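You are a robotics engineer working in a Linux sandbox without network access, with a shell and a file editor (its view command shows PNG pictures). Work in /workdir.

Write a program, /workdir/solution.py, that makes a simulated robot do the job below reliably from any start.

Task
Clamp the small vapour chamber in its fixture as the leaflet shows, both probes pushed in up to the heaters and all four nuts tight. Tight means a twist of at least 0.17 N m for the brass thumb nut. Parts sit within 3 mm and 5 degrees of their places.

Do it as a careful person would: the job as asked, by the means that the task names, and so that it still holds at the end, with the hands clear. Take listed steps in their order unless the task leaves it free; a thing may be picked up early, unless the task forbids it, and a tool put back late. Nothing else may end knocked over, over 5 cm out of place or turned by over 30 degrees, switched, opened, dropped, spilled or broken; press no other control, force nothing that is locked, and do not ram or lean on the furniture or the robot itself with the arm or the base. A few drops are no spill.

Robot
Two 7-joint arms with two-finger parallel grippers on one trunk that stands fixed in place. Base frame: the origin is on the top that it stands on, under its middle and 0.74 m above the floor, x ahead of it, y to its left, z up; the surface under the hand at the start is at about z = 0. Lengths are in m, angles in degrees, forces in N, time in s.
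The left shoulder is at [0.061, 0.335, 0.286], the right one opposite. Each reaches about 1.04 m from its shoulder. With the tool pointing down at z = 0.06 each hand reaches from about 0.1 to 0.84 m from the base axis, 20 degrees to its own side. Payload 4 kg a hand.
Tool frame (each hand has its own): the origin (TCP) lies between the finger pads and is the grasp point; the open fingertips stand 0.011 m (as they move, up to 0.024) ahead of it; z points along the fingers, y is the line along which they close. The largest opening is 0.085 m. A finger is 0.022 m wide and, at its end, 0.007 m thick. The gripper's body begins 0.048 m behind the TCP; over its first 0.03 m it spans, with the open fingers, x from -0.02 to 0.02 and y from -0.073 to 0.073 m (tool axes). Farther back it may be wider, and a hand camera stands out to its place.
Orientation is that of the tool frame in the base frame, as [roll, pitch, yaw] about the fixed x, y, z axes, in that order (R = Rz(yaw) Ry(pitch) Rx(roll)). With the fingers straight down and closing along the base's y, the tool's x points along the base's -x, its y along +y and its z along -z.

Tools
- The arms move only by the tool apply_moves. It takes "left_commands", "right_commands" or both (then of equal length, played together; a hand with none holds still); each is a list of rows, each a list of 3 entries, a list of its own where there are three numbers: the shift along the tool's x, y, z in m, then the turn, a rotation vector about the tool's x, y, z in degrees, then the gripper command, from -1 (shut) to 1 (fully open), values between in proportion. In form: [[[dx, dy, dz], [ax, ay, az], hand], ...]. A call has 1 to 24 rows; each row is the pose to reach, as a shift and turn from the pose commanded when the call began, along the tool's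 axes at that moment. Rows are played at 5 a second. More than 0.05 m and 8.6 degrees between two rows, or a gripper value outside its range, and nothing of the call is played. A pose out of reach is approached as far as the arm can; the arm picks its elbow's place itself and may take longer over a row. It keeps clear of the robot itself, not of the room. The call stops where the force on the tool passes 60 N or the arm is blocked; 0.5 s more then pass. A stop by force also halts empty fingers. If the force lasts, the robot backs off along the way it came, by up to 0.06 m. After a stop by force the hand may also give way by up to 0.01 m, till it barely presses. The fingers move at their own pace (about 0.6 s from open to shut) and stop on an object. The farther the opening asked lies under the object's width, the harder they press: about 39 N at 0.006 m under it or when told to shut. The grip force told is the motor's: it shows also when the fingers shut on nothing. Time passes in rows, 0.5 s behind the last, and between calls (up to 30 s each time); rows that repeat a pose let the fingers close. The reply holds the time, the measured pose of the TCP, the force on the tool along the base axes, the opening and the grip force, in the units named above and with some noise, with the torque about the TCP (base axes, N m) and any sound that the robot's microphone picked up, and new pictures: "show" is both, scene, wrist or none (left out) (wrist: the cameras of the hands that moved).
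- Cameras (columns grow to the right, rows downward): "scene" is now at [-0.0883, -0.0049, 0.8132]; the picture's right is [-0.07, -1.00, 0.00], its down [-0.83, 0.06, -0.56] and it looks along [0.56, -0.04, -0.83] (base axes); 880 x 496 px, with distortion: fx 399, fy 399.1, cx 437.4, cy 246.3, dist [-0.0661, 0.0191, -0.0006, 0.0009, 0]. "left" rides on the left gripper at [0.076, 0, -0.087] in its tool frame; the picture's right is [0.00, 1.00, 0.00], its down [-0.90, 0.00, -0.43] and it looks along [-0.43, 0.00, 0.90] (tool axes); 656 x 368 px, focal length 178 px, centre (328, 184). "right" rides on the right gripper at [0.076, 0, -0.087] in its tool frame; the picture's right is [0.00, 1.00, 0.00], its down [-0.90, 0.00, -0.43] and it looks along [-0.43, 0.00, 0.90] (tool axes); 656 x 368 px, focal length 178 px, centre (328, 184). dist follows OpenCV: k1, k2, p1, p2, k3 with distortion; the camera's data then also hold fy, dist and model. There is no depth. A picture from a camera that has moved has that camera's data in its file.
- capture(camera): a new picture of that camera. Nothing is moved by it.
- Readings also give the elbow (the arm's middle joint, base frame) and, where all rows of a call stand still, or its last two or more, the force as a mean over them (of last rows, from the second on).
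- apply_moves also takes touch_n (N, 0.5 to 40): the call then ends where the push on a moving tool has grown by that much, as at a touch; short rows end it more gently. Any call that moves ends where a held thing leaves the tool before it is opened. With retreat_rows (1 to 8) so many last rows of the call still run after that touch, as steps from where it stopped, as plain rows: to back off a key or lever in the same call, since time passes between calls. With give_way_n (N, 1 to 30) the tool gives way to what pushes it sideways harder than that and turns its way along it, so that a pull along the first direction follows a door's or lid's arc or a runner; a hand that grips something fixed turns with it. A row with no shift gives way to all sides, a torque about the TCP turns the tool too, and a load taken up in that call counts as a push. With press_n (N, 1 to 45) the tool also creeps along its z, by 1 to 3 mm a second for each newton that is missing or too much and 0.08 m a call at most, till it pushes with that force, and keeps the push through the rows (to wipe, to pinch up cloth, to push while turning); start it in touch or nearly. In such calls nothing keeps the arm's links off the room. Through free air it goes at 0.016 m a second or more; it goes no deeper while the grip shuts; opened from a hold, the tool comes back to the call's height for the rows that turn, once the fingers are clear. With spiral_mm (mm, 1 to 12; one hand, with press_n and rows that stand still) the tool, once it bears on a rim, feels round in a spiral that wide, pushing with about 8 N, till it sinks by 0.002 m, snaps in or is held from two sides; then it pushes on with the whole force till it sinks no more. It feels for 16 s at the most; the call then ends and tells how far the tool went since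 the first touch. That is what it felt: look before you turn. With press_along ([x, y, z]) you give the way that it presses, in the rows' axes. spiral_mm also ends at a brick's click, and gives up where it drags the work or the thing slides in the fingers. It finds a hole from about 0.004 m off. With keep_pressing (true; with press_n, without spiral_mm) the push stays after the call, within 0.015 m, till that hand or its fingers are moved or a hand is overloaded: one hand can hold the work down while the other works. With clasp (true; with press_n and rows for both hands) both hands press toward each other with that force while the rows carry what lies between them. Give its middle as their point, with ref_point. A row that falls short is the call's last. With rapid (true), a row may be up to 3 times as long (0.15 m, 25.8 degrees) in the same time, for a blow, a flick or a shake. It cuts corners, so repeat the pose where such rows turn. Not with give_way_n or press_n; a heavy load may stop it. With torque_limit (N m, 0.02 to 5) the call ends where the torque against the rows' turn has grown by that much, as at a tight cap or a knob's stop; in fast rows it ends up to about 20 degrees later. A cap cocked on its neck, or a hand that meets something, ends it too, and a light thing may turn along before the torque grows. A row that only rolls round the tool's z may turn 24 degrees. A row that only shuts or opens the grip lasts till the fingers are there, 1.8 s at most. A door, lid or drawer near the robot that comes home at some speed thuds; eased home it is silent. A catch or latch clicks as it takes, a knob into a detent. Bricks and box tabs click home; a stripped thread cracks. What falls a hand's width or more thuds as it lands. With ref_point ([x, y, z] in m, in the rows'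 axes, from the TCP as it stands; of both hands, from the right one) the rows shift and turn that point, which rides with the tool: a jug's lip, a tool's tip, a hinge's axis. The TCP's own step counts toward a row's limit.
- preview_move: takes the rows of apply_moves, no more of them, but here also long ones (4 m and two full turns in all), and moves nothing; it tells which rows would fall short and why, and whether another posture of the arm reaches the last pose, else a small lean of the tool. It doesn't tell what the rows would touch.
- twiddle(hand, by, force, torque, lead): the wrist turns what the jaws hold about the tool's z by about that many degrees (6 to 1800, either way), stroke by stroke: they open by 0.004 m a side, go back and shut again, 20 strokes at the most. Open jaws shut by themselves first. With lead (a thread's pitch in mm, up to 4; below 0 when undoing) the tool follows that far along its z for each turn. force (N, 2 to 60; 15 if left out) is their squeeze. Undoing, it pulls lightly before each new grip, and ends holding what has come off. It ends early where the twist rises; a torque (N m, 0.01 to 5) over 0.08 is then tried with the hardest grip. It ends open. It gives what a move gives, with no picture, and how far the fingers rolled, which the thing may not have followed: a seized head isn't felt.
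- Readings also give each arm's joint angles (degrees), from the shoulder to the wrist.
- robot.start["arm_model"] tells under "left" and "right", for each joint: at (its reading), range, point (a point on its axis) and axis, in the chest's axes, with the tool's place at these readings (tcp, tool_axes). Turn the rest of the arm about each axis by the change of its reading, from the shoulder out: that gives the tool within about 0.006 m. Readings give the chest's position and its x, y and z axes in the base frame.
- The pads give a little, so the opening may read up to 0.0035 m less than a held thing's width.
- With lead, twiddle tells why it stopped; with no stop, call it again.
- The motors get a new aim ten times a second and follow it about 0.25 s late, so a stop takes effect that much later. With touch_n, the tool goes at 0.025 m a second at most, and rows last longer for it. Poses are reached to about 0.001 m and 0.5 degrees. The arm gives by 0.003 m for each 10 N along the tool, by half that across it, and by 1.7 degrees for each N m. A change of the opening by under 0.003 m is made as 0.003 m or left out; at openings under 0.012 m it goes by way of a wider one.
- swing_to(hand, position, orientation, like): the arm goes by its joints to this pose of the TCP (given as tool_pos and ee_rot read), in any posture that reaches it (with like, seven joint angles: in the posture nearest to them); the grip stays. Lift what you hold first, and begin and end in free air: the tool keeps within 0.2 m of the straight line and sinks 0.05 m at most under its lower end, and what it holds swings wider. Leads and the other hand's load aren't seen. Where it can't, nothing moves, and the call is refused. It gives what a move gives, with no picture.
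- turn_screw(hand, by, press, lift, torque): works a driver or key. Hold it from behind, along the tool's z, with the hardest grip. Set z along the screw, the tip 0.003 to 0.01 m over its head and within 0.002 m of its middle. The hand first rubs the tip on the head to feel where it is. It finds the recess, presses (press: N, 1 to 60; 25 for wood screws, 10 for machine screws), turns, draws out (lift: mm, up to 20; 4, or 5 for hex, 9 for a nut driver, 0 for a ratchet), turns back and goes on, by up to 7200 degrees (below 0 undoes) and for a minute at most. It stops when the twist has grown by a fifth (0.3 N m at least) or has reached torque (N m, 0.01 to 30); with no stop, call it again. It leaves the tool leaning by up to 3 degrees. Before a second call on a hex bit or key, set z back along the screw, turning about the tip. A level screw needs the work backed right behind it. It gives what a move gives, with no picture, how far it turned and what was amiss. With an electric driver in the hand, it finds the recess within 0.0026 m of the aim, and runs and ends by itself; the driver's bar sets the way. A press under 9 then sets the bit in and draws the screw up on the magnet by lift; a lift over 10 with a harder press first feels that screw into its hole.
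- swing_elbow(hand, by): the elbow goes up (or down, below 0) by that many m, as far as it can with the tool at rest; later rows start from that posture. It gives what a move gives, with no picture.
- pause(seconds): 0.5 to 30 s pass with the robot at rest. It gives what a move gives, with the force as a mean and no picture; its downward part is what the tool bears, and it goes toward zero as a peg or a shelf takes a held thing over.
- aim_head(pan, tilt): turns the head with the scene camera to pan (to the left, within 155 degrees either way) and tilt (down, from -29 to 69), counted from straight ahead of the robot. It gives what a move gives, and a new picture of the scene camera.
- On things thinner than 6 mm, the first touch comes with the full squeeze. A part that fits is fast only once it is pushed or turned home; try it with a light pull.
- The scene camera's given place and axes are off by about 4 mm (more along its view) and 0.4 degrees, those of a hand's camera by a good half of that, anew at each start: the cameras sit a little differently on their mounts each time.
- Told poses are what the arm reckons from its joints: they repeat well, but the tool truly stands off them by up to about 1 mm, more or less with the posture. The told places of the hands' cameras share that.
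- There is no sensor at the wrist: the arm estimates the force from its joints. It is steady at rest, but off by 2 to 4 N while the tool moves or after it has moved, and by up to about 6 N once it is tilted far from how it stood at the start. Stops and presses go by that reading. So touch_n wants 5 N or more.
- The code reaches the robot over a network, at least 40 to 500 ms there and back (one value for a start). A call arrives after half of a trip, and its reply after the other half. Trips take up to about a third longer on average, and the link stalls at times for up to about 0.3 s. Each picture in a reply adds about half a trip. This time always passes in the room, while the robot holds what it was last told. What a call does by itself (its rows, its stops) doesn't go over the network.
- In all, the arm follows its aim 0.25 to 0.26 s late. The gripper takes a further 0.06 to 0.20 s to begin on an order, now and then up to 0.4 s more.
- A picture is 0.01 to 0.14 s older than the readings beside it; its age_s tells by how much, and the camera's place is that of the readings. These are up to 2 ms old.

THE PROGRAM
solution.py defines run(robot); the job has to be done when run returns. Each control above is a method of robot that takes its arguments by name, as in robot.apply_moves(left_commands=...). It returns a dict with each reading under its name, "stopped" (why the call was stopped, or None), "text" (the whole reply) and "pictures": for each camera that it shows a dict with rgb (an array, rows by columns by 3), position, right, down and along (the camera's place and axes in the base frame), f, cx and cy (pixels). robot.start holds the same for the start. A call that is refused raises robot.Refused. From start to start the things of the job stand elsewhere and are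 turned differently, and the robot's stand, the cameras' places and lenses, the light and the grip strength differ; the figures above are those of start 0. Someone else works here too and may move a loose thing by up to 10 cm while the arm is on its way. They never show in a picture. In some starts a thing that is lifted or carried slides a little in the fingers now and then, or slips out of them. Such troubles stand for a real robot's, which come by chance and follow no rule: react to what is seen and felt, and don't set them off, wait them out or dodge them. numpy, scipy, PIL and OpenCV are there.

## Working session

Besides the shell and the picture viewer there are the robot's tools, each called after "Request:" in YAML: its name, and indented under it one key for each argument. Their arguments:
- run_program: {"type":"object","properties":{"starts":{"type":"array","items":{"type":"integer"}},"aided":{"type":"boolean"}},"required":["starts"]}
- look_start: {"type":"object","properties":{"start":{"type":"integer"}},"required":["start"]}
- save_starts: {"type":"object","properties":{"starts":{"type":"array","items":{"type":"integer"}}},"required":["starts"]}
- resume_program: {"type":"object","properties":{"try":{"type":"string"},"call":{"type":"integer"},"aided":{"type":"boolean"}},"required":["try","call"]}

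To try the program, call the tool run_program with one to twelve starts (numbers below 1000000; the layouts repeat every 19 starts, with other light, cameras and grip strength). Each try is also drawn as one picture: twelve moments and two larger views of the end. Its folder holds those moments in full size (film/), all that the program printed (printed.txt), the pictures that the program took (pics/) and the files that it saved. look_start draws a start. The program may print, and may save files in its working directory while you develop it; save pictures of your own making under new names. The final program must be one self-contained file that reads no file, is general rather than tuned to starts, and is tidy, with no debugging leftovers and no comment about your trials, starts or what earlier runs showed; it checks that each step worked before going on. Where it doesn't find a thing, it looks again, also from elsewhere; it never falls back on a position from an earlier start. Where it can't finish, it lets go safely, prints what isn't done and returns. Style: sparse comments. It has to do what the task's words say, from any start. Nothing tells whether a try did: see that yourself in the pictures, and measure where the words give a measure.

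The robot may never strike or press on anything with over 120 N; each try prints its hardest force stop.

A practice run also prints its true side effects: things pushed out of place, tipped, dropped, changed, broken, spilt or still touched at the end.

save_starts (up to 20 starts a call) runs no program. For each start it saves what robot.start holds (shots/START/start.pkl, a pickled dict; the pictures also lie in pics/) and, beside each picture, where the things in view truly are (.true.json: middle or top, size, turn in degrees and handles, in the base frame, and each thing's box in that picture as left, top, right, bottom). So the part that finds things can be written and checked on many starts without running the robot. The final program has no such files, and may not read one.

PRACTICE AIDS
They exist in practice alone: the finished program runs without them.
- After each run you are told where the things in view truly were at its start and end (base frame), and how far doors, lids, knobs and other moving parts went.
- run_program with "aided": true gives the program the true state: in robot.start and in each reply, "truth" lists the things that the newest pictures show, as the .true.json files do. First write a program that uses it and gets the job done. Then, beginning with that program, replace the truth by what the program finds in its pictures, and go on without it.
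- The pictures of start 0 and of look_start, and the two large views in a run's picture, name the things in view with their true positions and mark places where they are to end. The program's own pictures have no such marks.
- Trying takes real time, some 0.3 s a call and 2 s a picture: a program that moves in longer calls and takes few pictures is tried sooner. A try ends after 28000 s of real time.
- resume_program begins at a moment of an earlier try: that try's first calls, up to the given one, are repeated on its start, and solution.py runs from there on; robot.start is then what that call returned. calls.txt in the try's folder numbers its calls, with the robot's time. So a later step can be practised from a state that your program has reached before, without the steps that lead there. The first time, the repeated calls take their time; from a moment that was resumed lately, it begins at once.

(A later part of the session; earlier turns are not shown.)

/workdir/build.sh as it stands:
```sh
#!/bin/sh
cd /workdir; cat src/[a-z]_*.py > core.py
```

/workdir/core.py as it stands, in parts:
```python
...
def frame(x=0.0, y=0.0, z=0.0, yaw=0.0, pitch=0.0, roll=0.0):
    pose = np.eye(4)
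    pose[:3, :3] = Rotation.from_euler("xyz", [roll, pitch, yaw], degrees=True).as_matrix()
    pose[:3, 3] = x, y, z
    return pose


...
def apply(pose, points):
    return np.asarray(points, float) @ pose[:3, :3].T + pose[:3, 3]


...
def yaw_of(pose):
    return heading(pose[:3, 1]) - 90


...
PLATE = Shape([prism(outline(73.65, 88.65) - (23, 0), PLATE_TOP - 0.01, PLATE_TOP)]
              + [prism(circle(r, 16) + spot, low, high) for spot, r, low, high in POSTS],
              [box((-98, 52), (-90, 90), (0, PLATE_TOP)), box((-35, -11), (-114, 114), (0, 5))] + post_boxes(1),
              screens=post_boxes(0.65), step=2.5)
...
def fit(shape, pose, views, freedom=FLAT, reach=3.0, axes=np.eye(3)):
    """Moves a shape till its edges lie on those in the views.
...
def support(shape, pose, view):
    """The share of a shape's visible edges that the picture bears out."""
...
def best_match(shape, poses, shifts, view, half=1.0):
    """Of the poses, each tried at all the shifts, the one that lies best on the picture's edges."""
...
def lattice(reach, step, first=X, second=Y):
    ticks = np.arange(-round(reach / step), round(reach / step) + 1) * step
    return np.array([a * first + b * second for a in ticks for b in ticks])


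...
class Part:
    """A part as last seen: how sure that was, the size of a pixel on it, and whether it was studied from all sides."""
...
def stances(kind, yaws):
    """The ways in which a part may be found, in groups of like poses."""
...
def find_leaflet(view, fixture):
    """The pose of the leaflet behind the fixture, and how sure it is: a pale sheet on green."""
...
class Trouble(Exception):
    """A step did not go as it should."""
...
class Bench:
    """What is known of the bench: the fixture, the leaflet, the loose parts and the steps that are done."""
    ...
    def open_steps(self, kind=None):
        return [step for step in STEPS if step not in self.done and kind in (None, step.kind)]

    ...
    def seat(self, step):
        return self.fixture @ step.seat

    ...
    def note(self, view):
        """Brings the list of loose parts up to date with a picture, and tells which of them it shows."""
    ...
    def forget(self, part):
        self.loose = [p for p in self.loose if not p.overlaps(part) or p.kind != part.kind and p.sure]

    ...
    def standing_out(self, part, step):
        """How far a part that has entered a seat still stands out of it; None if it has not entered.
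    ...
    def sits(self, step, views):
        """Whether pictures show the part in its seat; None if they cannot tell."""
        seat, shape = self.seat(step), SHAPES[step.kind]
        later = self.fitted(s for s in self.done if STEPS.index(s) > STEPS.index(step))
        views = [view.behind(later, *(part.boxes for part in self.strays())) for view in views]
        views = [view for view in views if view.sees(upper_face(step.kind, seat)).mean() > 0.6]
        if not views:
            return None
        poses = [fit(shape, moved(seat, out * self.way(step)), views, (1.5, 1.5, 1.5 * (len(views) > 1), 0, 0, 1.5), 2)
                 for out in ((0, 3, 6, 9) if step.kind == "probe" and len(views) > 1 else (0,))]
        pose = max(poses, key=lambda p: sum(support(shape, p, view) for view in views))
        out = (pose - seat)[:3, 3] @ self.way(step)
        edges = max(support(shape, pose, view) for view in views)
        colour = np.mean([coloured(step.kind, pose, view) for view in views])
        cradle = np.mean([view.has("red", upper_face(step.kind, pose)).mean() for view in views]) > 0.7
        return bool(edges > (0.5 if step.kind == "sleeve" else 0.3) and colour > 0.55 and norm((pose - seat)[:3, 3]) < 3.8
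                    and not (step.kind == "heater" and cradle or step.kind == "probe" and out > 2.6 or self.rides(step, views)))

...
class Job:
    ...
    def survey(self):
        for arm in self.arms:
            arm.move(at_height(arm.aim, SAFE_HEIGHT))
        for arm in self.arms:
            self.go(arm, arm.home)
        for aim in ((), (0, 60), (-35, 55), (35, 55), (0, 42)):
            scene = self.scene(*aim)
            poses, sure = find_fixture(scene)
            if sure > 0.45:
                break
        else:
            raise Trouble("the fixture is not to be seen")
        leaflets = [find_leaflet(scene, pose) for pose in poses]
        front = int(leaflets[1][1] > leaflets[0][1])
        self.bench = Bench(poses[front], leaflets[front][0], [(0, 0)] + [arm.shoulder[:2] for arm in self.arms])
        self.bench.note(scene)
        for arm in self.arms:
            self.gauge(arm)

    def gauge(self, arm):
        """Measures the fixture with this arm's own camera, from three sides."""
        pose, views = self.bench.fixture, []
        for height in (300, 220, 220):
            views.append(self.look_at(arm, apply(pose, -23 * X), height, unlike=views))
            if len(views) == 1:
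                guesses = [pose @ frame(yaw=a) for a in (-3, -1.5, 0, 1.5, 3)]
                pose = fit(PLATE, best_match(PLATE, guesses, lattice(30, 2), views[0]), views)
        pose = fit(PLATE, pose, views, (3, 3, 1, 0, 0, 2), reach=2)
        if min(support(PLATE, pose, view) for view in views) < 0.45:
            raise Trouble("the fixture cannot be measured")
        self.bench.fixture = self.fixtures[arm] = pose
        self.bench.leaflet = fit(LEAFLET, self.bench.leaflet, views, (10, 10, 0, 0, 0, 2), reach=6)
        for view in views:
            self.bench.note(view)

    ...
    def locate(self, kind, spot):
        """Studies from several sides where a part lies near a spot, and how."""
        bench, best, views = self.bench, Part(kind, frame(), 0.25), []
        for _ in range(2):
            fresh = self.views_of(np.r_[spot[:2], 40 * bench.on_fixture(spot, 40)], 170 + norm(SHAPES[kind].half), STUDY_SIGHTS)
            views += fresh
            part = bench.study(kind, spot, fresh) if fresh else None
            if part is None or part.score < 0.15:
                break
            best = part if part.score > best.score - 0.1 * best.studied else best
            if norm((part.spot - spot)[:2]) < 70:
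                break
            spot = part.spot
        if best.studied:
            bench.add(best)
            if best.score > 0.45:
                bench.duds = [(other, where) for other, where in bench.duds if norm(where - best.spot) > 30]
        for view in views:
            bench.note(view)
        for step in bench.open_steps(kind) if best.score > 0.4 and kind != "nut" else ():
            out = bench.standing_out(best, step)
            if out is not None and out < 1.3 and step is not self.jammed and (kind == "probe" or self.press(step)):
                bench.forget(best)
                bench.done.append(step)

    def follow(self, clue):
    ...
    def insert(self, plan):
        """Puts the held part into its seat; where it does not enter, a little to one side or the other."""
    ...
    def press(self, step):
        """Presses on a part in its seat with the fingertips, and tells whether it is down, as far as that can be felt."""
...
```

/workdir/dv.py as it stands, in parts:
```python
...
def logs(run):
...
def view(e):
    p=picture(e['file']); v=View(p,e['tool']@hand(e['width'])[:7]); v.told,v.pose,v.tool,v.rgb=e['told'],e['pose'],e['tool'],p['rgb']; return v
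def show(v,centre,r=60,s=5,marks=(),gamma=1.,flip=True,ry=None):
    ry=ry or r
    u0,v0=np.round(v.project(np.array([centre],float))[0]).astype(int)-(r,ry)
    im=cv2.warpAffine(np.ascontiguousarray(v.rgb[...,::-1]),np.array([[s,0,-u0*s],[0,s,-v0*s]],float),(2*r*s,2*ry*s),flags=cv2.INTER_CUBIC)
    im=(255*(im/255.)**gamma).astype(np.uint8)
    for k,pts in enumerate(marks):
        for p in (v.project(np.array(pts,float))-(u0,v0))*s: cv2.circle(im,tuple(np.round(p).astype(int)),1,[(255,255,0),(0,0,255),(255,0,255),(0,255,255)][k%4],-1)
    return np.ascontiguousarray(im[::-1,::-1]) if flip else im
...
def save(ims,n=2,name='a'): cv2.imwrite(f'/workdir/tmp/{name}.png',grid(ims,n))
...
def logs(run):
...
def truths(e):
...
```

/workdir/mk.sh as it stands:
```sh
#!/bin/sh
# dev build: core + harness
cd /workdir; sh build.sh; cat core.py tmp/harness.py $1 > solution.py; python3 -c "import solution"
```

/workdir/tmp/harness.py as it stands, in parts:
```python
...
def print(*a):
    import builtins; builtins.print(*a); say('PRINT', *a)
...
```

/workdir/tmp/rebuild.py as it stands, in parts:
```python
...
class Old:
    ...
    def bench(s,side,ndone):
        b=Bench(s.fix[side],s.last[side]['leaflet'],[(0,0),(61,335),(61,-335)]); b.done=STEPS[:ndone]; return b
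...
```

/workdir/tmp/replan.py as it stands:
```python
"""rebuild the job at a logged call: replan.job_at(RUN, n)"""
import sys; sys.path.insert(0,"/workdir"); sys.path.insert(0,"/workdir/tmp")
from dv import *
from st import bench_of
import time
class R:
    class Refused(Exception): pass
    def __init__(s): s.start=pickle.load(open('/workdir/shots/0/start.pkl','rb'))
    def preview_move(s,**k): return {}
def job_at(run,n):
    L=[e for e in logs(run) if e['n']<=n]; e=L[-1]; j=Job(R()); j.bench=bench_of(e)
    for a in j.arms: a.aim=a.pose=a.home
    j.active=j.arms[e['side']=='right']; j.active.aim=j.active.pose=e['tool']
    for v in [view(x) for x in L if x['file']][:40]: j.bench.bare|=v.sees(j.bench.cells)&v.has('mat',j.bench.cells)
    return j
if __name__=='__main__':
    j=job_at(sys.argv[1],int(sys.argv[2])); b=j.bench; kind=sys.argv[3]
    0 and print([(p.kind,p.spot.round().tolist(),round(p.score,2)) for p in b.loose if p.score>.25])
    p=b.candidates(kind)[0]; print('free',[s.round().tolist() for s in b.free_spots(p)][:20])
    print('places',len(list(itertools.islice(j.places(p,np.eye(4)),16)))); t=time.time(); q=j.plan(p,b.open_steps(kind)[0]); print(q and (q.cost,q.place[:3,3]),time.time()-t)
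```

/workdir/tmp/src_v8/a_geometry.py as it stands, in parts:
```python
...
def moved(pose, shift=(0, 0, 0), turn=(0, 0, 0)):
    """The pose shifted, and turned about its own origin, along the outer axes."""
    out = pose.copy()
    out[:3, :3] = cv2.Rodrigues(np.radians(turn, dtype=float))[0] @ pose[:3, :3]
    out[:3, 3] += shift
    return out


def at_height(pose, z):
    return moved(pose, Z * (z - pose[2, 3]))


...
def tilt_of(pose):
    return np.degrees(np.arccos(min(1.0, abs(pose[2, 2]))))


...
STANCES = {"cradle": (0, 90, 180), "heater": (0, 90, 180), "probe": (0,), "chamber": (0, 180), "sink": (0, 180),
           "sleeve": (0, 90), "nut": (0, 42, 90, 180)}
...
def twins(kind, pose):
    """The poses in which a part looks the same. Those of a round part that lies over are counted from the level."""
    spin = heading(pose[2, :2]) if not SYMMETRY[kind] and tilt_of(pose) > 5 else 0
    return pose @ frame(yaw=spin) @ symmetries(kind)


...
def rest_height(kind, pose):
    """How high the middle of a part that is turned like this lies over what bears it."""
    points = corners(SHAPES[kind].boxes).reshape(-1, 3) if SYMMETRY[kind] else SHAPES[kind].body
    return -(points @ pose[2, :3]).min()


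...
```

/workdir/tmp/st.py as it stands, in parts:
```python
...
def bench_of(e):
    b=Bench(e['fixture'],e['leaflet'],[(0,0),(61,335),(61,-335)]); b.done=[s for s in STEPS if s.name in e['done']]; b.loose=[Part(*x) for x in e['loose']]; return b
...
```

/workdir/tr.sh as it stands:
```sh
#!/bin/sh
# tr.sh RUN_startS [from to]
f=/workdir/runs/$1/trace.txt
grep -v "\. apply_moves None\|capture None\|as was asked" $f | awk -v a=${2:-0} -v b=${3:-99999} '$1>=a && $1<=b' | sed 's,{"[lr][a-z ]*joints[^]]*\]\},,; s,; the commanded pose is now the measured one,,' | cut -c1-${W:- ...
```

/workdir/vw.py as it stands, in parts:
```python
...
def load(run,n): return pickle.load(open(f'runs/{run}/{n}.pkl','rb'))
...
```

```bash
cd /workdir && cat > tmp/gstat.py <<'E'
import sys; sys.path.insert(0,'/workdir'); sys.path.insert(0,'/workdir/tmp')
from replan import *
for run in sys.argv[1:]:
    run=os.path.basename(run)
    if not os.path.exists(f'/workdir/runs/{run}/log.pkl'): continue
    L=[e for e in logs(run) if 'gauge' in e['tag'] and e['file']]; out=[]
    for k in range(0,len(L)-2,3):
        vs=[view(e) for e in L[k:k+3]]; pose=L[k]['fixture']
        guesses = [pose @ frame(yaw=a) for a in (-3, -1.5, 0, 1.5, 3)]
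        pose = fit(PLATE, best_match(PLATE, guesses, lattice(30, 2), vs[0]), vs[:1])
        pose = fit(PLATE, pose, vs, (3, 3, 1, 0, 0, 2), reach=2)
        wrong=[max(support(PLATE,fit(PLATE,pose@d,vs,(3,3,1,0,0,2),reach=2),v) for v in vs[1:]) for d in (frame(8,8),frame(-23)@frame(yaw=180)@frame(23))]
        out.append(f"{np.array([support(PLATE,pose,v) for v in vs])} wrong {np.array(wrong)}")
    print(run,*out,flush=True)
E
export OMP_NUM_THREADS=1; (python tmp/gstat.py runs/031_* > tmp/g1.txt &  python tmp/gstat.py runs/019_* > tmp/g2.txt; wait); cat tmp/g1.txt tmp/g2.txt
```

```text
031_start200 [0.68 0.71 0.71] wrong [0.1  0.44] [0.69 0.75 0.65] wrong [0.12 0.43]
031_start201 [0.63 0.69 0.63] wrong [0.12 0.44] [0.69 0.78 0.76] wrong [0.13 0.44]
031_start202 [0.72 0.64 0.71] wrong [0.09 0.39] [0.74 0.75 0.73] wrong [0.12 0.44]
031_start203 [0.56 0.64 0.65] wrong [0.1  0.39] [0.76 0.73 0.73] wrong [0.09 0.44]
031_start204 [0.66 0.72 0.69] wrong [0.12 0.42] [0.7  0.71 0.76] wrong [0.09 0.45]
031_start205 [0.73 0.77 0.75] wrong [0.14 0.44] [0.71 0.73 0.76] wrong [0.1  0.45]
031_start206 [0.73 0.77 0.76] wrong [0.12 0.44] [0.54 0.68 0.72] wrong [0.09 0.42]
031_start207 [0.59 0.77 0.74] wrong [0.13 0.44] [0.7  0.72 0.75] wrong [0.09 0.44]
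031_start208 [0.44 0.7  0.69] wrong [0.13 0.41]
031_start209 [0.51 0.72 0.72] wrong [0.09 0.42] [0.63 0.65 0.73] wrong [0.12 0.42]
031_start210 [0.7  0.72 0.7 ] wrong [0.08 0.43] [0.6  0.7  0.69] wrong [0.13 0.42]
031_start211 [0.74 0.78 0.76] wrong [0.13 0.44] [0.72 0.71 0.69] wrong [0.1  0.43]
019_start0 [0.78 0.74 0.75] wrong [0.09 0.43] [0.78 0.78 0.79] wrong [0.12 0.46]
019_start1 [0.68 0.61 0.61] wrong [0.08 0.36] [0.61 0.68 0.7 ] wrong [0.11 0.44]
019_start12 [0.59 0.74 0.54] wrong [0.09 0.43] [0.62 0.75 0.66] wrong [0.12 0.45]
019_start14 [0.66 0.74 0.65] wrong [0.12 0.43] [0.73 0.71 0.72] wrong [0.1  0.42]
019_start15 [0.63 0.7  0.68] wrong [0.11 0.43] [0.65 0.7  0.68] wrong [0.11 0.42]
019_start16 [0.66 0.71 0.71] wrong [0.12 0.41] [0.6  0.72 0.72] wrong [0.11 0.42]
019_start17 [0.61 0.75 0.78] wrong [0.14 0.44] [0.6  0.7  0.68] wrong [0.1  0.42]
019_start18 [0.71 0.77 0.76] wrong [0.14 0.44] [0.79 0.75 0.74] wrong [0.12 0.43]
019_start3 [0.71 0.74 0.75] wrong [0.13 0.42] [0.59 0.77 0.78] wrong [0.11 0.46]
019_start4 [0.71 0.78 0.77] wrong [0.14 0.45] [0.66 0.73 0.74] wrong [0.1  0.45]
019_start8 [0.59 0.7  0.66] wrong [0.11 0.43] [0.69 0.71 0.72] wrong [0.11 0.42]
019_start9 [0.78 0.73 0.73] wrong [0.11 0.41] [0.65 0.71 0.71] wrong [0.12 0.4 ]
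```

```bash
cd /workdir && python - <<'E'
import sys; sys.path.insert(0,'/workdir/tmp'); from sub import sub
sub('J',"""            if sure > 0.45:
                break
        else:
            raise Trouble("the fixture is not to be seen")
        leaflets = [find_leaflet(scene, pose) for pose in poses]
        front = int(leaflets[1][1] > leaflets[0][1])
        self.bench = Bench(poses[front], leaflets[front][0], [(0, 0)] + [arm.shoulder[:2] for arm in self.arms])
        self.bench.note(scene)
        for arm in self.arms:
            self.gauge(arm)
""","""            if sure < 0.45:
                continue
            leaflets = [find_leaflet(scene, pose) for pose in poses]
            front = int(leaflets[1][1] > leaflets[0][1])
            self.bench = Bench(poses[front], leaflets[front][0], [(0, 0)] + [arm.shoulder[:2] for arm in self.arms])
            self.bench.note(scene)
            for arm in self.arms * 2:
                with contextlib.suppress(Trouble):
                    if arm not in self.fixtures:
                        self.gauge(arm)
            if self.fixtures:
                self.fixtures = dict.fromkeys(self.arms, self.bench.fixture) | self.fixtures
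                return
        raise Trouble("the fixture is not to be found")
""")
sub('J',"if min(support(PLATE, pose, view) for view in views) < 0.45:","if np.mean([support(PLATE, pose, view) for view in views[1:]]) < 0.49:")
sub('J',"""        for step in bench.open_steps(kind) if best.score > 0.4 and kind != "nut" else ():
            out = bench.standing_out(best, step)
            if out is not None and out < 1.3 and step is not self.jammed and (kind == "probe" or self.press(step)):
                bench.forget(best)
                bench.done.append(step)
""","""        for step in bench.open_steps(kind) if kind != "nut" else ():
            out = bench.standing_out(best, step) if best.score > 0.4 else None
            seated = out < 1.3 if out is not None else kind == "heater" and bench.sits(step, views)
            if seated and step is not self.jammed and (kind == "probe" or self.press(step)):
                bench.forget(Part(kind, bench.seat(step)))
                bench.done.append(step)
""")
sub('B','edges > (0.5 if step.kind == "sleeve" else 0.3) and','edges > {"heater": 0.12, "sleeve": 0.45}.get(step.kind, 0.3) and')
E
sh build.sh; python - <<'E'
import pickle,numpy as np
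R=pickle.load(open('/workdir/tmp/ss1.pkl','rb'))+pickle.load(open('/workdir/tmp/ss2.pkl','rb'))
for r in R:
    if r[3]=='heater' and ((r[5]>=12 and r[8]<=.7 and r[7]>.55 and r[9]<3.8) or (r[5]<3.2 and (r[8]>.5 or r[7]<.6))): print(r[:5],np.round(r[5:],2))
E
for r in 201:"cradle does not go" 200:"closed to 0" 207:"closed to 36"; do s=${r%%:*}; n=$(grep -m1 "${r#*:}" runs/031_start$s/trace.txt | awk '{print $1}'); echo "== $s $n"; W=190 ./tr.sh 031_start$s $((n-45)) $((n+45)) | grep -v "swing_to\|aim_head"; done
```

```text
('031_start201', 331, 'audit', 'heater', 'heater 2') [0.54 0.61 0.43 0.   1.59]
('031_start209', 226, 'locate', 'heater', 'heater 2') [41.13  0.14  0.8   0.68  1.89]
('031_start209', 339, 'locate', 'heater', 'heater 2') [41.28  0.31  0.96  0.64  2.75]
('031_start209', 355, 'locate', 'heater', 'heater 2') [41.28  0.3   1.    0.24  1.08]
('031_start209', 430, 'locate', 'heater', 'heater 2') [41.28  0.31  0.75  0.68  3.03]
('031_start209', 561, 'locate', 'heater', 'heater 2') [41.13  0.33  1.    0.4   2.84]
('031_start209', 597, 'locate', 'heater', 'heater 2') [41.28  0.09  0.85  0.52  0.41]
('031_start209', 672, 'locate', 'heater', 'heater 2') [40.28  0.3   1.    0.36  0.66]
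('031_start209', 976, 'locate', 'heater', 'heater 2') [40.13  0.14  0.69  0.44  2.3 ]
('031_start209', 982, 'locate', 'heater', 'heater 2') [40.13  0.35  0.8   0.6   3.74]
('031_start209', 1016, 'locate', 'heater', 'heater 2') [40.13  0.11  0.75  0.6   0.46]
('031_start209', 1022, 'locate', 'heater', 'heater 2') [40.13  0.17  0.78  0.64  0.52]
('031_start209', 1068, 'locate', 'heater', 'heater 2') [40.13  0.16  0.99  0.56  0.82]
('023_start11', 127, 'locate', 'heater', 'heater 2') [40.33  0.39  1.    0.52  0.09]
('023_start13', 159, 'locate', 'heater', 'heater 2') [40.24  0.4   1.    0.48  3.79]
('023_start13', 179, 'locate', 'heater', 'heater 2') [40.24  0.34  1.    0.2   0.76]
('023_start6', 196, 'locate', 'heater', 'heater 2') [38.79  0.24  1.    0.64  2.17]
('023_start7', 111, 'locate', 'heater', 'heater 1') [144.95   0.35   1.     0.4    0.8 ]
('023_start7', 111, 'locate', 'heater', 'heater 2') [144.55   0.36   1.     0.64   1.98]
('023_start7', 183, 'locate', 'heater', 'heater 2') [39.79  0.34  1.    0.4   1.35]
('023_start7', 198, 'audit', 'heater', 'heater 1') [0.61 0.52 1.   1.   0.91]
('023_start7', 315, 'audit', 'heater', 'heater 2') [0.91 0.65 1.   1.   0.62]
('023_start7', 315, 'audit', 'heater', 'heater 1') [0.61 0.63 1.   1.   0.98]
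('023_start7', 406, 'audit', 'heater', 'heater 2') [0.91 0.67 1.   1.   1.01]
('023_start7', 406, 'audit', 'heater', 'heater 1') [0.86 0.63 1.   1.   1.36]
('019_start1', 77, 'locate', 'heater', 'heater 1') [135.47   0.35   1.     0.4    1.43]
('019_start1', 77, 'locate', 'heater', 'heater 2') [153.59   0.25   1.     0.48   3.04]
('019_start1', 86, 'audit', 'heater', 'heater 1') [135.47   0.21   0.64   0.6    0.79]
('021_start7', 111, 'locate', 'heater', 'heater 1') [145.66   0.35   1.     0.4    1.2 ]
('021_start7', 111, 'locate', 'heater', 'heater 2') [145.61   0.34   1.     0.4    1.27]
('021_start7', 188, 'locate', 'heater', 'heater 2') [40.01  0.25  1.    0.44  0.66]
('021_start7', 203, 'audit', 'heater', 'heater 1') [0.35 0.62 1.   1.   1.33]
('021_start7', 295, 'audit', 'heater', 'heater 2') [1.36 0.65 1.   1.   0.75]
('021_start7', 295, 'audit', 'heater', 'heater 1') [0.35 0.62 1.   1.   0.81]
('021_start7', 400, 'audit', 'heater', 'heater 2') [1.05 0.68 1.   0.96 1.69]
('021_start7', 400, 'audit', 'heater', 'heater 1') [0.86 0.62 1.   1.   1.63]
('021_start8', 174, 'audit', 'heater', 'heater 2') [1.44 0.67 0.   0.   2.11]
== 201 90
  53   97.8 feel [ -0.2   0.7 -30.9  -0.1   0.3   0. ] F[1.8, 1.0, 0.5] 
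  63  110.0 feel [  0.3   0.2 -24.5  -0.    0.2   0.2] F[3.3, 1.3, 0.5] 
  72  121.8 feel [ -2.6   0.1 -11.9   0.1  -0.4   0.1] F[0.7, -4.6, 2.1] 
  74  124.7 check_hold w49.9 [ 1.7  0.  -0.   0.   0.   0. ] 
  81  134.3 feel [ -1.5  -0.8 -10.7   0.1  -0.2   0. ] F[-0.2, -3.0, -0.8] 
  83  137.2 check_hold w49.9 [ 2.7  0.  -0.   0.   0.   0. ] 
  89  144.6 feel [ -3.3   0.3 -29.6  -0.2  -1.3   0.1] F[3.8, -0.9, 2.7] 
  90  146.4 TROUBLE in insert the cradle does not go in
  90  146.4 PRINT Trying again: the cradle does not go in.
  97  159.8 feel [ 2.4  0.  -9.8 -0.   0.1 -0. ] F[-0.3, 1.0, 1.7] 
 109  173.2 study cradle [256.9 278.5   9.4] F[-113.  275.    9.]t0 s0.98 TRUTH [-114.  276.    9.]t0 
 109  173.2 set_down . cpu6
 109  173.2 put_aside . cpu8
 109  173.2 audit  -> None 
 109  173.2 plan <R c9.6 cradle[258.2 282.5   9.4] y90 t0 s0.95 p1.2S w50 t0,0 cradle> 
 118  190.6 take w49.9 held [-0.3  0.  -0.   0.   0.   0. ] j[ 64.  63. -20.  56.  20.  63.   8.] 
 128  208.4 insert cradle [ 0.2 -0.3  0.8  0.1  0.3  0.1] 
== 200 136
  91  143.0 insert heater 1 [0.7 0.2 0.1 0.1 0.1 0.2] 
 100  153.4 feel [ 0.   0.6 -4.3 -0.1  0.1 -0.2] F[0.4, 0.6, 0.7] 
 101  155.2 press heater 1 True ('r', np.float64(-0.7), [0.4, 0.6, 0.7]) is_home_stats
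 101  155.2 plan <R c10.5 heater[138.7 219.3  11.5] y32 t0 s0.86 p0.8 w20 t0,0 heater 2> 
 110  166.1 take w19.9 held [0.2 0.  0.4 0.  0.  0. ] j[ 81.  50.  -1.  82.   1.  49. -52.] 
 118  178.6 insert heater 2 [ 0.   0.3  0.3 -0.   0.  -0.1] 
 127  189.0 feel [-0.2 -0.3 -4.3  0.   0.   0.1] F[-0.2, 0.9, 0.6] 
 128  190.8 press heater 2 True ('r', np.float64(-0.7), [-0.2, 0.9, 0.6]) is_home_stats
 128  190.8 plan <R c5.8 probe[180.   73.5   8. ] y-102 t0 s0.92 p1.1 w16 t0,0 probe 1> 
 136  201.4 TROUBLE in take the fingers closed to 0 mm on the probe
 136  201.4 PRINT Trying again: the fingers closed to 0 mm on the probe.
 148  212.6 study probe [181.   74.2   7.9] F[-246.  114.    8.]t2 s0.71 TRUTH [-245.  114.    8.]t0 
 148  212.6 plan <R c15.0 probe[133.3 100.8   8.6] y-110 t2 s0.78 p0.9S w16 t10,12 probe 1> 
 158  230.9 take w16.1 held [ 0.5 -0.   0.3  0.  -0.  -0. ] j[ 48.  62. -57.  95.  51.  66. 128.] 
 169  248.9 feel [-17.7  -0.2  -4.6   0.4  -0.1  -0.1] F[-0.1, 0.5, 3.3] 
 177  256.7 feel [-17.7  -0.2  -4.5  -0.3  -0.3  -0. ] F[0.1, -0.1, 0.8] 
== 207 187
 148  241.2 insert probe 1 [-0.7 -0.5 -0.   0.2  0.   0.1] 
 152  245.9 plan <R c6.1 probe[ 340.5 -527.4    8. ] y23 t0 s0.85 p1.3 w16 t0,0 probe 2> 
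 168  268.6 take w15.9 held [ 0.1 -0.   0.1  0.   0.   0. ] j[-29.  34.   8. 126. -14.  21.  73.] 
 175  281.7 insert probe 2 [ 0.8 -0.2 -0.3 -0.1  0.1  0.1] 
 179  286.6 plan <R c5.7 chamber[441.2  80.7   2.2] y-116 t0 s0.86 p1.1 w50 t0,0 chamber> 
 187  299.2 TROUBLE in take the fingers closed to 36 mm on the chamber
 187  299.2 PRINT Trying again: the fingers closed to 36 mm on the chamber.
 199  311.4 study chamber [443.9  82.5   6.9] F[ 69. 163.   2.]t0 s0.91 TRUTH [ 69. 164.   2.]t0 cpu4
 199  311.4 plan <L c6.6 chamber[444.4  78.9   2.7] y-116 t0 s0.89 p1.3S w50 t0,0 chamber> 
 214  339.1 take w50.1 held [-0.3  0.   0.2  0.   0.   0. ] j[ 22.  44. -16. 104.  21.  35.  64.] 
 222  351.2 insert chamber [-0.1 -0.1  0.7  0.2  0.   0.3] 
 231  363.0 feel [ 0.5 -0.3 -5.3  0.2 -0.1 -0.3] F[-0.7, 1.5, 2.0] 
 232  364.6 press chamber True ('l', np.float64(0.3), [-0.7, 1.5, 2.0]) is_home_stats
 232  364.6 plan <L c3.9 sink[547.7 294.7   4. ] y44 t0 s0.65 p1.4 w50 t0,0 heat sink> 
```

```bash
cd /workdir && cat src/b_wstudy.py; sed -n '/^def twins/,$p' src/a_geometry.py
```

```text
# ---------------------------------------------------------------- parts that have fallen

# What known things look like; a shiny one may show any colour.
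LOOKS = ("mat", "shiny", "red", "yellow", "pale", "black")


def widened(mask, size=5):
    return cv2.dilate(mask.astype(np.uint8), np.ones((size, size), np.uint8)) > 0


def relative(channel, where):
    """A channel of a picture over its mean in the nearby pixels of a region."""
    where = where.astype(np.float32)
    return channel * cv2.blur(where, (61, 61)) / (cv2.blur(channel * where, (61, 61)) + 1e-6)


def blot(kind, view, boxes, looks):
    """A map of a view: above 0 where it shows what may be an unknown part of this kind, below 0 where it does not."""
    colours, labels = view.colours, view.cover(boxes, [LOOKS.index(look) for look in looks])
    near = {look: widened(labels == n) for n, look in enumerate(LOOKS)}
    known = np.any([near[look] & colours[look] for look in LOOKS[2:]], 0) | (labels > 0) & (colours["black"] | colours["red"])
    own = colours[COLOUR[kind]] & ~(known & colours["red"] & (kind != "cradle"))
    own = cv2.morphologyEx(own.astype(np.uint8), cv2.MORPH_OPEN, np.ones((2, 2), np.uint8))
    own = cv2.morphologyEx(own, cv2.MORPH_CLOSE, np.ones((5, 5), np.uint8))
    if kind != "sink":
        cv2.drawContours(own, cv2.findContours(own * ~known, cv2.RETR_EXTERNAL, cv2.CHAIN_APPROX_SIMPLE)[0], -1, 1, -1)
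    doubtful = near["shiny"] | near.get(COLOUR[kind], False) | widened(view.cover(view.screens))
    picture = np.select([colours["mat"] & (own == 0), doubtful, own > 0, known], [-1.5, 0, 1, -1], 0.7 if kind in (*SHINY, "sleeve") else 0.2)
    if kind == "sleeve":
        # Its side takes on the green of the mat, on the grey plate only its brightness tells, and wide sheens are not it.
        plate = colours["pale"] & near["pale"] & ~near["shiny"]
        picture[widened(~widened(picture < 1, 29), 45) & (picture == 1)] = 0
        picture[colours["mat"] & near["mat"] & (relative(view.depth, colours["mat"]) < 0.65)] = 0.5
        picture[widened(~widened(~plate | (relative(view.value, plate) < 1.15), 3), 3)] = 1
    return picture


def block(centre, reach, count):
    """A lattice of points in space."""
    ticks = [np.linspace(c - r, c + r, n) for c, r, n in zip(centre, np.broadcast_to(reach, 3), np.broadcast_to(count, 3))]
    return np.stack(np.meshgrid(*ticks, indexing="ij"), -1)


def votes(points, views, blots):
    """What the blot of each view says of points in space, and whether it sees them."""
    flat, shape = points.reshape(-1, 3), (len(views), *points.shape[:-1])
    seen = np.array([view.sees(flat) for view in views]).reshape(shape)
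    return np.array([b[view.at(flat)] for view, b in zip(views, blots)]).reshape(shape) * seen, seen


def likely_spots(kind, spot, views, blots, ground):
    """The places near a spot on which the blots of the views meet, the likeliest first."""
    half = SHAPES[kind].half
    points = block((spot[0], spot[1], 54), (180, 180, 52), (91, 91, 27))
    said, seen = votes(points, views, blots)
    mass = np.clip(said.sum(0) / np.maximum(seen.sum(0), 2) - 0.4, 0, 0.5)
    mass *= points[..., 2] < ground(points[:, :, :1]) + 1.5 * norm(half)
    mass = ndimage.gaussian_filter(mass, half.mean() / 7, mode="constant") / (1 + (norm((points - spot)[..., :2], axis=-1) / 150) ** 2)
    while mass.max() > 0.015:
        centre = points.reshape(-1, 3)[mass.argmax()]
        mass[norm(points - centre, axis=-1) < norm(half) + 8] = 0
        yield centre


@functools.cache
def facets(kind):
    """Points on the faces of a part, and for each the outward area that it stands for."""
    ticks = (-0.88, -0.33, 0.33, 0.88)
    if SYMMETRY[kind]:
        unit = [(np.roll((s, a, b), k), np.roll(s * X, k) / 4) for k in range(3) for s in (1, -1) for a in ticks for b in ticks]
    else:
        unit = [((*r * out, s), s * Z / 8) for out in circle(1, 12) for r in (0.5, 0.9) for s in (1, -1)]
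        unit += [((*out, z), np.r_[out, 0] / 4) for out in circle(1, 12) for z in ticks]
    points, areas = np.array(unit).transpose(1, 0, 2)
    boxes = SHAPES[kind].boxes[:1 + (kind in ("sink", "nut"))]
    return (np.concatenate([apply(b, points) for b in boxes]),
            np.concatenate([areas * np.linalg.det(b) / np.diag(b)[:3] for b in boxes]))


def distinct(kind, poses):
    """The poses that are not turned much like an earlier one."""
    kept = []
    for pose in poses:
        if all(norm(turn_between(nearest_twin(kind, pose, other), other)) > 12 for other in kept):
            kept.append(pose)
            yield pose


def lookalikes(part):
    """The poses in which a part has about the same outline."""
    turns = [moved(np.eye(4), turn=turn) for turn in Rotation.create_group("O").as_rotvec(degrees=True)]
    half = part.shape.half
    return distinct(part.kind, [part.pose @ turn for turn in turns if np.allclose(np.abs(apply(turn, half)), half, atol=2)])


def outline_poses(kind, centre, views, blots):
    """Poses near a point in which a part's outline best fills its blots: some for each of its stances, and some at any tilt."""
    half, count = SHAPES[kind].half, 45
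    reach = 1.3 * norm(half) + 12
    grid = block(centre, reach, count)
    fields = [ndimage.gaussian_filter(said - 2.0 * (grid[..., 2] < -4), 0.5) for said in votes(grid, views, blots)[0]]
    points, areas = facets(kind)

    def worth(turns, spots):
        turns, total = turns.as_matrix(), 0
        cells = (np.einsum("nij,kj->ink", turns, points) + (spots - centre + reach).T[..., None]) * (count - 1) / (2 * reach)
        for view, field in zip(views, fields):
            facing = np.einsum("nij,ni->nj", turns, view.eye - spots) @ areas.T - (points * areas).sum(1)
            front = facing > 0
            facing[front] *= ndimage.map_coordinates(field, cells[:, front], order=1, cval=-1.5)
            total += (facing * front).sum(1) / norm(view.eye - spots, axis=1)
        return total

    rng = np.random.default_rng(0)
    groups = [(Rotation.from_euler("xz", [(roll, a) for a in range(0, 360, 6)], degrees=True), Z, 5) for roll in STANCES[kind]]
    for turns, axes, wanted in groups + [(Rotation.random(400, rng), 1, 20)]:
        spots = centre + rng.normal(0, 2, (len(turns), 3))
        best = worth(turns, spots)
        for n, spread in enumerate(np.geomspace(1, 0.05, 110)):
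            if n == 45:
                keep = np.argsort(-best)[:120]
                turns, spots, best = turns[keep], spots[keep], best[keep]
            new_turns = Rotation.from_rotvec(rng.normal(0, 0.25 * spread, spots.shape) * axes) * turns
            new_spots = spots + rng.normal(0, 0.15 * half.max() * spread, spots.shape)
            scores = worth(new_turns, new_spots)
            better = scores > best
            turns[better], spots[better], best[better] = new_turns[better], new_spots[better], scores[better]
        poses = (moved(frame(*spots[n]), turn=turns[n].as_rotvec(degrees=True)) for n in np.argsort(-best))
        yield from itertools.islice(distinct(kind, poses), wanted)


def rating(kind, pose, views, blots):
    """How well several views agree with a part in about that pose that fills its blots."""
    total, (points, areas) = 0.0, facets(kind)
    for view, b in zip(views, blots):
        near = fit(SHAPES[kind], pose, [view], (0.5, 0.5, 0, 0, 0, 0), 1.5)
        inner = apply(near, 0.9 * points)
        weights = np.maximum(((apply(inv(near), view.eye) - points) * areas).sum(1), 0) * view.sees(inner) + 1e-9
        beyond = np.average(b[view.at(inner)] < 0, weights=weights)
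        apart = (b[surroundings(kind, near, view)] < 0.3).mean() ** (1 + (kind == "sink"))
        edged = min(1.0, 2 * support(SHAPES[kind], near, view)) if kind == "sleeve" else 1.0
        total += likeness(kind, near, view) * (1 - beyond) * apart * edged
    return total / max(1.8, sum(np.sqrt(shown(kind, pose, view)) for view in views))


def examined(kind, pose, views, blots, things):
    """A part fitted to the views from that pose, and rated. One that lies flat on one of the things is the likelier."""
    pose, square = righted(kind, pose), resting(kind, pose)
    for reach in np.arange(3, SHAPES[kind].half.max() / 6 + 3, 4)[::-1]:
        pose = fit(SHAPES[kind], pose, views, (4, 4, 4, 12 * (not square), 12 * (not square), 12), reach)
    score, inside = rating(kind, pose, views, blots), np.abs(inv(things) @ pose[:, 3])[:, :3] < 1
    heights = pose[2, 3] - rest_height(kind, pose) - corners(things[inside[:, :2].all(1)])[..., 2].max(1)
    lift = min(heights, key=abs, default=np.inf)
    if square and abs(lift) < 3.5:
        pose = moved(pose, -lift * Z)
    else:
        score *= 0.85 if gap(pose @ SHAPES[kind].boxes, things) < 4 and heights.max(initial=-9) > -4 else 0.5
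    buried = gap(pose[None] @ np.diag([0.1, 0.1, 0.1, 1]), things) < -4
    return Part(kind, pose, score * (not buried), studied=True)


def study(kind, spot, views, blots, seats, things, ground):
    """Finds a part near a spot, however it lies, from several views.

    seats are poses that it may have slid into, things what it may lie on; ground tells how high those reach.
    """
    seated = [fit(SHAPES[kind], pose, views, (0.7, 0.7, 1, 1, 1, 1), 2) for pose in seats]
    parts = [Part(kind, pose, rating(kind, pose, views, blots), studied=True) for pose in seated]
    parts = [part for part in parts if part.score > 0.4]
    for centre in itertools.islice(likely_spots(kind, spot, views, blots, ground), 4):
        parts += [examined(kind, pose, views, blots, things) for pose in outline_poses(kind, centre, views, blots)]
        best = max(parts, key=lambda part: part.score)
        parts += [examined(kind, pose, views, blots, things) for pose in lookalikes(best)]
        if best.score > 0.4:
            break
    return max(parts, key=lambda part: part.score * (0.8 if kind == "sink" and part.pose[2, 2] < 0 else 1), default=None)
def twins(kind, pose):
    """The poses in which a part looks the same. Those of a round part that lies over are counted from the level."""
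    spin = heading(pose[2, :2]) if not SYMMETRY[kind] and tilt_of(pose) > 5 else 0
    return pose @ frame(yaw=spin) @ symmetries(kind)


def nearest_twin(kind, pose, other):
    return max(twins(kind, pose), key=lambda twin: (twin[:3, :3] * other[:3, :3]).sum())


def righted(kind, pose):
    """The twin pose that is most nearly upright."""
    return max(twins(kind, pose), key=lambda twin: twin[2, 2])


def rest_height(kind, pose):
    """How high the middle of a part that is turned like this lies over what bears it."""
    points = corners(SHAPES[kind].boxes).reshape(-1, 3) if SYMMETRY[kind] else SHAPES[kind].body
    return -(points @ pose[2, :3]).min()


def resting(kind, pose):
    return any((twins(kind, frame(roll=roll))[:, 2, :3] @ pose[2, :3]).max() > 0.999 for roll in STANCES[kind])


# The fixture has its origin on the bench amid the studs, x toward its back.
POSTS = ([(spot, 6.5, PLATE_TOP, SHOULDER_TOP) for spot in STUDS] + [(spot, 2.6, SHOULDER_TOP, STUD_TOP) for spot in STUDS]
         + [(spot, 2.5, PLATE_TOP, PIN_TOP) for spot in PINS])


def post_boxes(scale):
    return [box((x - scale * r, x + scale * r), (y - scale * r, y + scale * r), z) for (x, y), r, *z in POSTS]


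PLATE = Shape([prism(outline(73.65, 88.65) - (23, 0), PLATE_TOP - 0.01, PLATE_TOP)]
              + [prism(circle(r, 16) + spot, low, high) for spot, r, low, high in POSTS],
              [box((-98, 52), (-90, 90), (0, PLATE_TOP)), box((-35, -11), (-114, 114), (0, 5))] + post_boxes(1),
              screens=post_boxes(0.65), step=2.5)

# The chamber's rest is bolted down to the left of the fixture.
REST_TOP = 14
REST = frame(10, 200) @ np.array([box((-12, 12), (-57, 57), (0, 2)), box((-15, 15), (-35, 35), (0, 3))]
                                 + [box((-15, 15), (s * 26, s * 31), (0, REST_TOP)) for s in (1, -1)]
                                 + [box((-4, 4), (s * 42, s * 50), (0, 4.5)) for s in (1, -1)])

# The bench ends this far to either side of the fixture, and other things may stand next to it.
BENCH_EDGE = 600
BESIDE = np.array([box((-600, 900), (s * BENCH_EDGE, s * 1200), (0, 210)) for s in (1, -1)])

# The leaflet has its origin in the middle of its foot, x toward its back.
SHEET = np.array([(0, -210, 3), (0, 210, 3), (188, 210, 263), (188, -210, 263)], float)
LEAFLET = Shape([np.r_[SHEET, SHEET + (1, 0, -1)]],
                [frame(yaw=90) @ beam((0, -5, 0), (0, -193, 260), 420, 12), box((110, 600), (-210, 210), (0, 140)),
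                 box((185, 600), (-240, 240), (0, 190))], step=8)
```

```bash
cd /workdir && W=190 ./tr.sh 031_start200 148 260 | grep -v "swing_to\|aim_head"; W=190 ./tr.sh 031_start201 20 56
```

```text
 148  212.6 study probe [181.   74.2   7.9] F[-246.  114.    8.]t2 s0.71 TRUTH [-245.  114.    8.]t0 
 148  212.6 plan <R c15.0 probe[133.3 100.8   8.6] y-110 t2 s0.78 p0.9S w16 t10,12 probe 1> 
 158  230.9 take w16.1 held [ 0.5 -0.   0.3  0.  -0.  -0. ] j[ 48.  62. -57.  95.  51.  66. 128.] 
 169  248.9 feel [-17.7  -0.2  -4.6   0.4  -0.1  -0.1] F[-0.1, 0.5, 3.3] 
 177  256.7 feel [-17.7  -0.2  -4.5  -0.3  -0.3  -0. ] F[0.1, -0.1, 0.8] 
 187  267.1 feel [-10.7   0.3  -2.9   0.1  -0.1  -0.1] F[1.3, 1.0, 4.8] 
 195  276.1 insert probe 1 [ 0.1  0.3  0.  -0.1  0.5 -0.1] 
 199  280.3 plan <R c7.5 probe[440.3  62.9   8. ] y-183 t0 s0.96 p1.1 w16 t0,0 probe 2> 
 208  292.8 take w16.1 held [ 0.   0.  -0.2  0.   0.   0. ] j[ 59.  52.  24.  84. -25.  49. -30.] 
 214  305.9 insert probe 2 [-1.1 -0.4  0.5 -0.1  0.1  0.1] 
 227  319.8 study chamber [352.7 191.    9.6] F[-16. 223.   9.]t18 s0.76 TRUTH [-17. 224.  11.]t20 cpu4
 227  319.8 plan <R c12.8 chamber[354.1 190.9   8.7] y-82 t18 s0.74 p1.2S w80 t18,0 via[287.7 140.2   2.3]y-90t0> 
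 236  338.0 take w80.4 held [ 0.  -0.  -0.3  0.   0.   0. ] j[ 88.  55.  31.  88. -16.  34. -50.] 
 240  345.0 feel [ 0.4 -0.6 -5.4 -0.3  0.  -0.3] F[-0.1, -0.2, 1.3] 
 252  357.7 study chamber [287.7 140.2   2.3] F[-82. 173.   2.]t0 s0.90 TRUTH [-83. 174.   2.]t0 cpu4
 252  357.7 set_down . cpu6
 252  357.7 plan <R c4.3 chamber[290.1 141.5   2.3] y-89 t0 s0.87 p1.2S w50 t0,0 chamber> 
  22   37.1 gauge L [370.7   9.2   0.2]y-0t0 leaflet [449.6  -9.2   0. ]y-4t0 mount [ 0.2 -0.5 -3.7] cradle:0.9 heater:0.9,0.9 probe:0.9,0.9 chamber:0.4 sink:0.9 sleeve:0.9,0.9,0.9,0.9,0.4 n
  26   52.1   . swing_to {'hand': 'left', 'position': [0.43, 0.56, 0.37], 'orientation': [180.0, 0.0, 30.000000000000018], 'like': [np.float64(-31.163737067366604), 20, 0, 95, 0, 65, np.floa
  35   65.6 gauge R [370.5   8.8   0.4]y0t0 leaflet [450.   -8.2   0. ]y-4t0 mount [ 1.9 -0.4 -4.2] cradle:0.9 heater:0.9,0.9 probe:1.0,1.0,0.5 chamber: sink:0.9 sleeve:0.9,0.9,0.9,0.9,0.3,0
  35   65.6 plan <R c6.0 cradle[247.8 198.4   9. ] y29 t0 s0.90 p1.3 w50 t0,0 cradle> 
  44   84.5 take w49.9 held [ 0.4  0.  -0.   0.   0.   0. ] j[ 66.  52.  -8.  81.   8.  48. -46.] 
  53   97.8 feel [ -0.2   0.7 -30.9  -0.1   0.3   0. ] F[1.8, 1.0, 0.5] 
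```

```bash
cd /workdir && python - <<'E'
import sys; sys.path.insert(0,'/workdir'); sys.path.insert(0,'/workdir/tmp')
from replan import *
L=logs('031_start201'); ims=[]
for e in L:
    if 40<e['n']<=128 and e['plan'] and 'locate' not in e['tag']:
        T=[(P,t) for n,P,t in truths(e) if n=='cradle']; b=bench_of(e)
        est=e['tool']@e['plan']['held']
        print(e['n'],e['tag'],'est F',apply(inv(b.fixture),est[:3,3]),round(yaw_of(est),1),[(apply(inv(b.fixture),P[:3,3]),t['yaw'],t['tilt']) for P,t in T])
        if 'insert' in e['tag']: ims.append(show(view(e),est[:3,3],70,3))
save(ims,3)
print(b.fixture)
E
grep -h "cradle" runs/031_start201/printed.txt | head; sed -n 44,56p runs/031_start201/calls.txt
```

```text
44 check_hold/take/do/build est F [-122.16  191.15    9.1 ] -149.9 [(array([-123.07,  192.49,    8.63]), -150.0, 0)]
47 check_hold/insert/do/build est F [ 0.6   0.43 66.3 ] -89.8 [(array([ 0.52,  1.22, 62.63]), -90.0, 2)]
55 check_hold/insert/do/build est F [ 0.16 -0.24 66.6 ] -89.9 [(array([-0.48,  1.23, 60.63]), -90.0, 8)]
65 check_hold/insert/do/build est F [-1.78 -0.25 66.8 ] -89.5 [(array([-2.48,  2.23, 61.63]), -89.0, 6)]
74 check_hold/insert/do/build est F [ 0.23 -0.16 66.5 ] -89.5 [(array([-0.48,  2.23, 60.63]), -90.0, 4)]
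83 check_hold/insert/do/build est F [ 0.62 -0.46 66.9 ] -89.8 [(array([ 0.52,  3.22, 61.63]), -90.0, 1)]
112 approach/do/build/work est F [-112.37  274.08   56.64] -90.1 [(array([-113.88,  276.47,    8.63]), -90.0, 0)]
118 check_hold/take/do/build est F [-112.97  275.92    9.2 ] -89.6 [(array([-113.88,  276.47,    8.63]), -90.0, 0)]
122 check_hold/insert/do/build est F [-0.3  -0.34 67.7 ] -269.7 [(array([-0.48,  1.23, 66.63]), 90.0, 0)]
[[  1.    -0.     0.   370.49]
 [  0.     1.     0.     8.77]
 [  0.     0.     1.     0.37]
 [  0.     0.     0.     1.  ]]
Trying again: the cradle does not go in.
44 84.6 s capture
45 86.0 s apply_moves
46 90.5 s apply_moves
47 90.7 s capture
48 91.9 s apply_moves
49 93.0 s apply_moves
50 94.0 s apply_moves
51 95.1 s apply_moves
52 96.7 s apply_moves
53 97.8 s apply_moves
54 99.7 s apply_moves
55 99.9 s capture
56 101.1 s apply_moves
```

```bash
cd /workdir && python - <<'E'
import sys; sys.path.insert(0,'/workdir/tmp'); from sub import sub
sub('A',"""def resting(kind, pose):
    return any((twins(kind, frame(roll=roll))[:, 2, :3] @ pose[2, :3]).max() > 0.999 for roll in STANCES[kind])
""","""def nearest_up(kind, pose):
    \"\"\"Which way the side of a part points that would be up in the nearest of its stances.\"\"\"
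    ups = np.concatenate([twins(kind, frame(roll=roll))[:, 2, :3] for roll in STANCES[kind]]) @ pose[:3, :3].T
    return ups[ups[:, 2].argmax()]


def resting(kind, pose):
    return nearest_up(kind, pose)[2] > 0.999
""")
sub('J',"""            pose = at_height(part.pose, self.bench.fixture[2, 3] + rest_height(kind, part.pose))
""","""            pose = moved(part.pose, turn=np.degrees(np.cross(nearest_up(kind, part.pose), Z)))
            pose = at_height(pose, self.bench.fixture[2, 3] + rest_height(kind, pose))
""")
E
sh build.sh; grep -n "def moved" -A8 src/a_geometry.py; grep -n "def symmetries" -B2 -A10 src/a_geometry.py; grep -n "^STANCES\|^SYMMETRY" src/a_geometry.py; python - <<'E'
import sys; sys.path.insert(0,'/workdir')
from dv import *
for k,r in (('probe',0),('sleeve',90),('nut',0),('heater',90)):
    P=frame(100,0,8,40,1.5,r+1.2)@frame(yaw=7*(k=='sleeve')); Q=moved(P, turn=np.degrees(np.cross(nearest_up(k,P), Z))); print(k,resting(k,P),nearest_up(k,P),nearest_up(k,Q),tilt_of(Q))
E
export OMP_NUM_THREADS=1; (timeout 570 python tmp/mock.py 0 1 2 3 4 5 6 7 8 9 > tmp/m1.txt 2>&1 &) ; timeout 570 python tmp/mock.py 10 11 12 13 14 15 16 17 18 > tmp/m2.txt 2>&1; sleep 20; cat tmp/m1.txt tmp/m2.txt | grep -i "layout\|robot\|FAIL\|Trying\|Error" | tr '\n' ' '
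```

```text
31:def moved(pose, shift=(0, 0, 0), turn=(0, 0, 0)):
32-    """The pose shifted, and turned about its own origin, along the outer axes."""
33-    out = pose.copy()
34-    out[:3, :3] = cv2.Rodrigues(np.radians(turn, dtype=float))[0] @ pose[:3, :3]
35-    out[:3, 3] += shift
36-    return out
37-
38-
39-def at_height(pose, z):
225-
226-@functools.cache
227:def symmetries(kind):
228-    rolls = {"probe": (0, 90, 180, 270), "sleeve": (0, 180)}.get(kind, (0,))
229-    return np.array([frame(roll=b) @ frame(yaw=a) for a in range(0, 360, SYMMETRY[kind] or 15) for b in rolls])
230-
231-
232-def twins(kind, pose):
233-    """The poses in which a part looks the same. Those of a round part that lies over are counted from the level."""
234-    spin = heading(pose[2, :2]) if not SYMMETRY[kind] and tilt_of(pose) > 5 else 0
235-    return pose @ frame(yaw=spin) @ symmetries(kind)
236-
237-
219:SYMMETRY = {"cradle": 180, "heater": 90, "probe": 360, "chamber": 360, "sink": 180, "sleeve": 0, "nut": 0}
222:STANCES = {"cradle": (0, 90, 180), "heater": (0, 90, 180), "probe": (0,), "chamber": (0, 180), "sink": (0, 180),
probe True [0.03 0.   1.  ] [0. 0. 1.] 0.00035979848895605694
sleeve False [-0.06 -0.08  1.  ] [-0. -0.  1.] 89.99806851278629
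nut True [0.03 0.   1.  ] [0. 0. 1.] 0.00035979848895605694
heater True [0.03 0.   1.  ] [0. 0. 1.] 89.9997752763789
layout 0 15    robot 536 cpu 20 layout 1 15    robot 551 cpu 23 layout 2 15    robot 520 cpu 18 layout 3 15    robot 552 cpu 21 layout 4 15    robot 523 cpu 19 layout 5 15    robot 567 cpu 22 layout 6 15    robot 502 cpu 19 layout 7 15    robot 553 cpu 17 layout 8 15    robot 540 cpu 19 layout 9 15    robot 552 cpu 21 layout 10 15    robot 520 cpu 20 layout 11 15    robot 525 cpu 21 layout 12 15    robot 505 cpu 18 layout 13 15    robot 611 cpu 30 layout 14 15    robot 492 cpu 18 layout 15 15    robot 569 cpu 26 layout 16 15    robot 523 cpu 19 layout 17 15    robot 504 cpu 17 layout 18 15    robot 558 cpu 23 
```

```bash
cd /workdir && python - <<'E'
import sys; sys.path.insert(0,'/workdir/tmp'); from sub import sub
sub('A',"""    ups = np.concatenate([twins(kind, frame(roll=roll))[:, 2, :3] for roll in STANCES[kind]]) @ pose[:3, :3].T
""","""    ups = np.concatenate([twins(kind, pose)[:, :3, :3] @ frame(roll=roll)[2, :3] for roll in STANCES[kind]])
""")
E
sh build.sh; python - <<'E'
import sys; sys.path.insert(0,'/workdir')
from dv import *
for k,r in (('probe',0),('probe',90),('sleeve',90),('nut',0),('nut',180),('nut',90),('heater',90),('heater',45),('cradle',90),('chamber',180),('chamber',20)):
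    P=frame(100,0,8,40,1.5,r+1.2)@frame(yaw=7*(k in('sleeve','nut'))); Q=moved(P, turn=np.degrees(np.cross(nearest_up(k,P), Z))); print(k,r,resting(k,P),nearest_up(k,P),round(tilt_of(Q),2))
E
rm -rf tmp/src_v9; cp -r src tmp/src_v9; sh mk.sh
```

```text
probe 0 True [0.03 0.   1.  ] 0.0
probe 90 True [0.03 0.   1.  ] 90.0
sleeve 90 True [ 0.01 -0.02  1.  ] 90.0
nut 0 True [0.03 0.   1.  ] 0.0
nut 180 True [0.03 0.   1.  ] 0.0
nut 90 True [ 0.01 -0.02  1.  ] 90.0
heater 90 True [0.03 0.   1.  ] 90.0
heater 45 False [-0.43  0.54  0.72] 85.85
cradle 90 True [0.03 0.   1.  ] 90.0
chamber 180 True [0.03 0.   1.  ] 0.0
chamber 20 False [ 0.25 -0.26  0.93] 0.48
```

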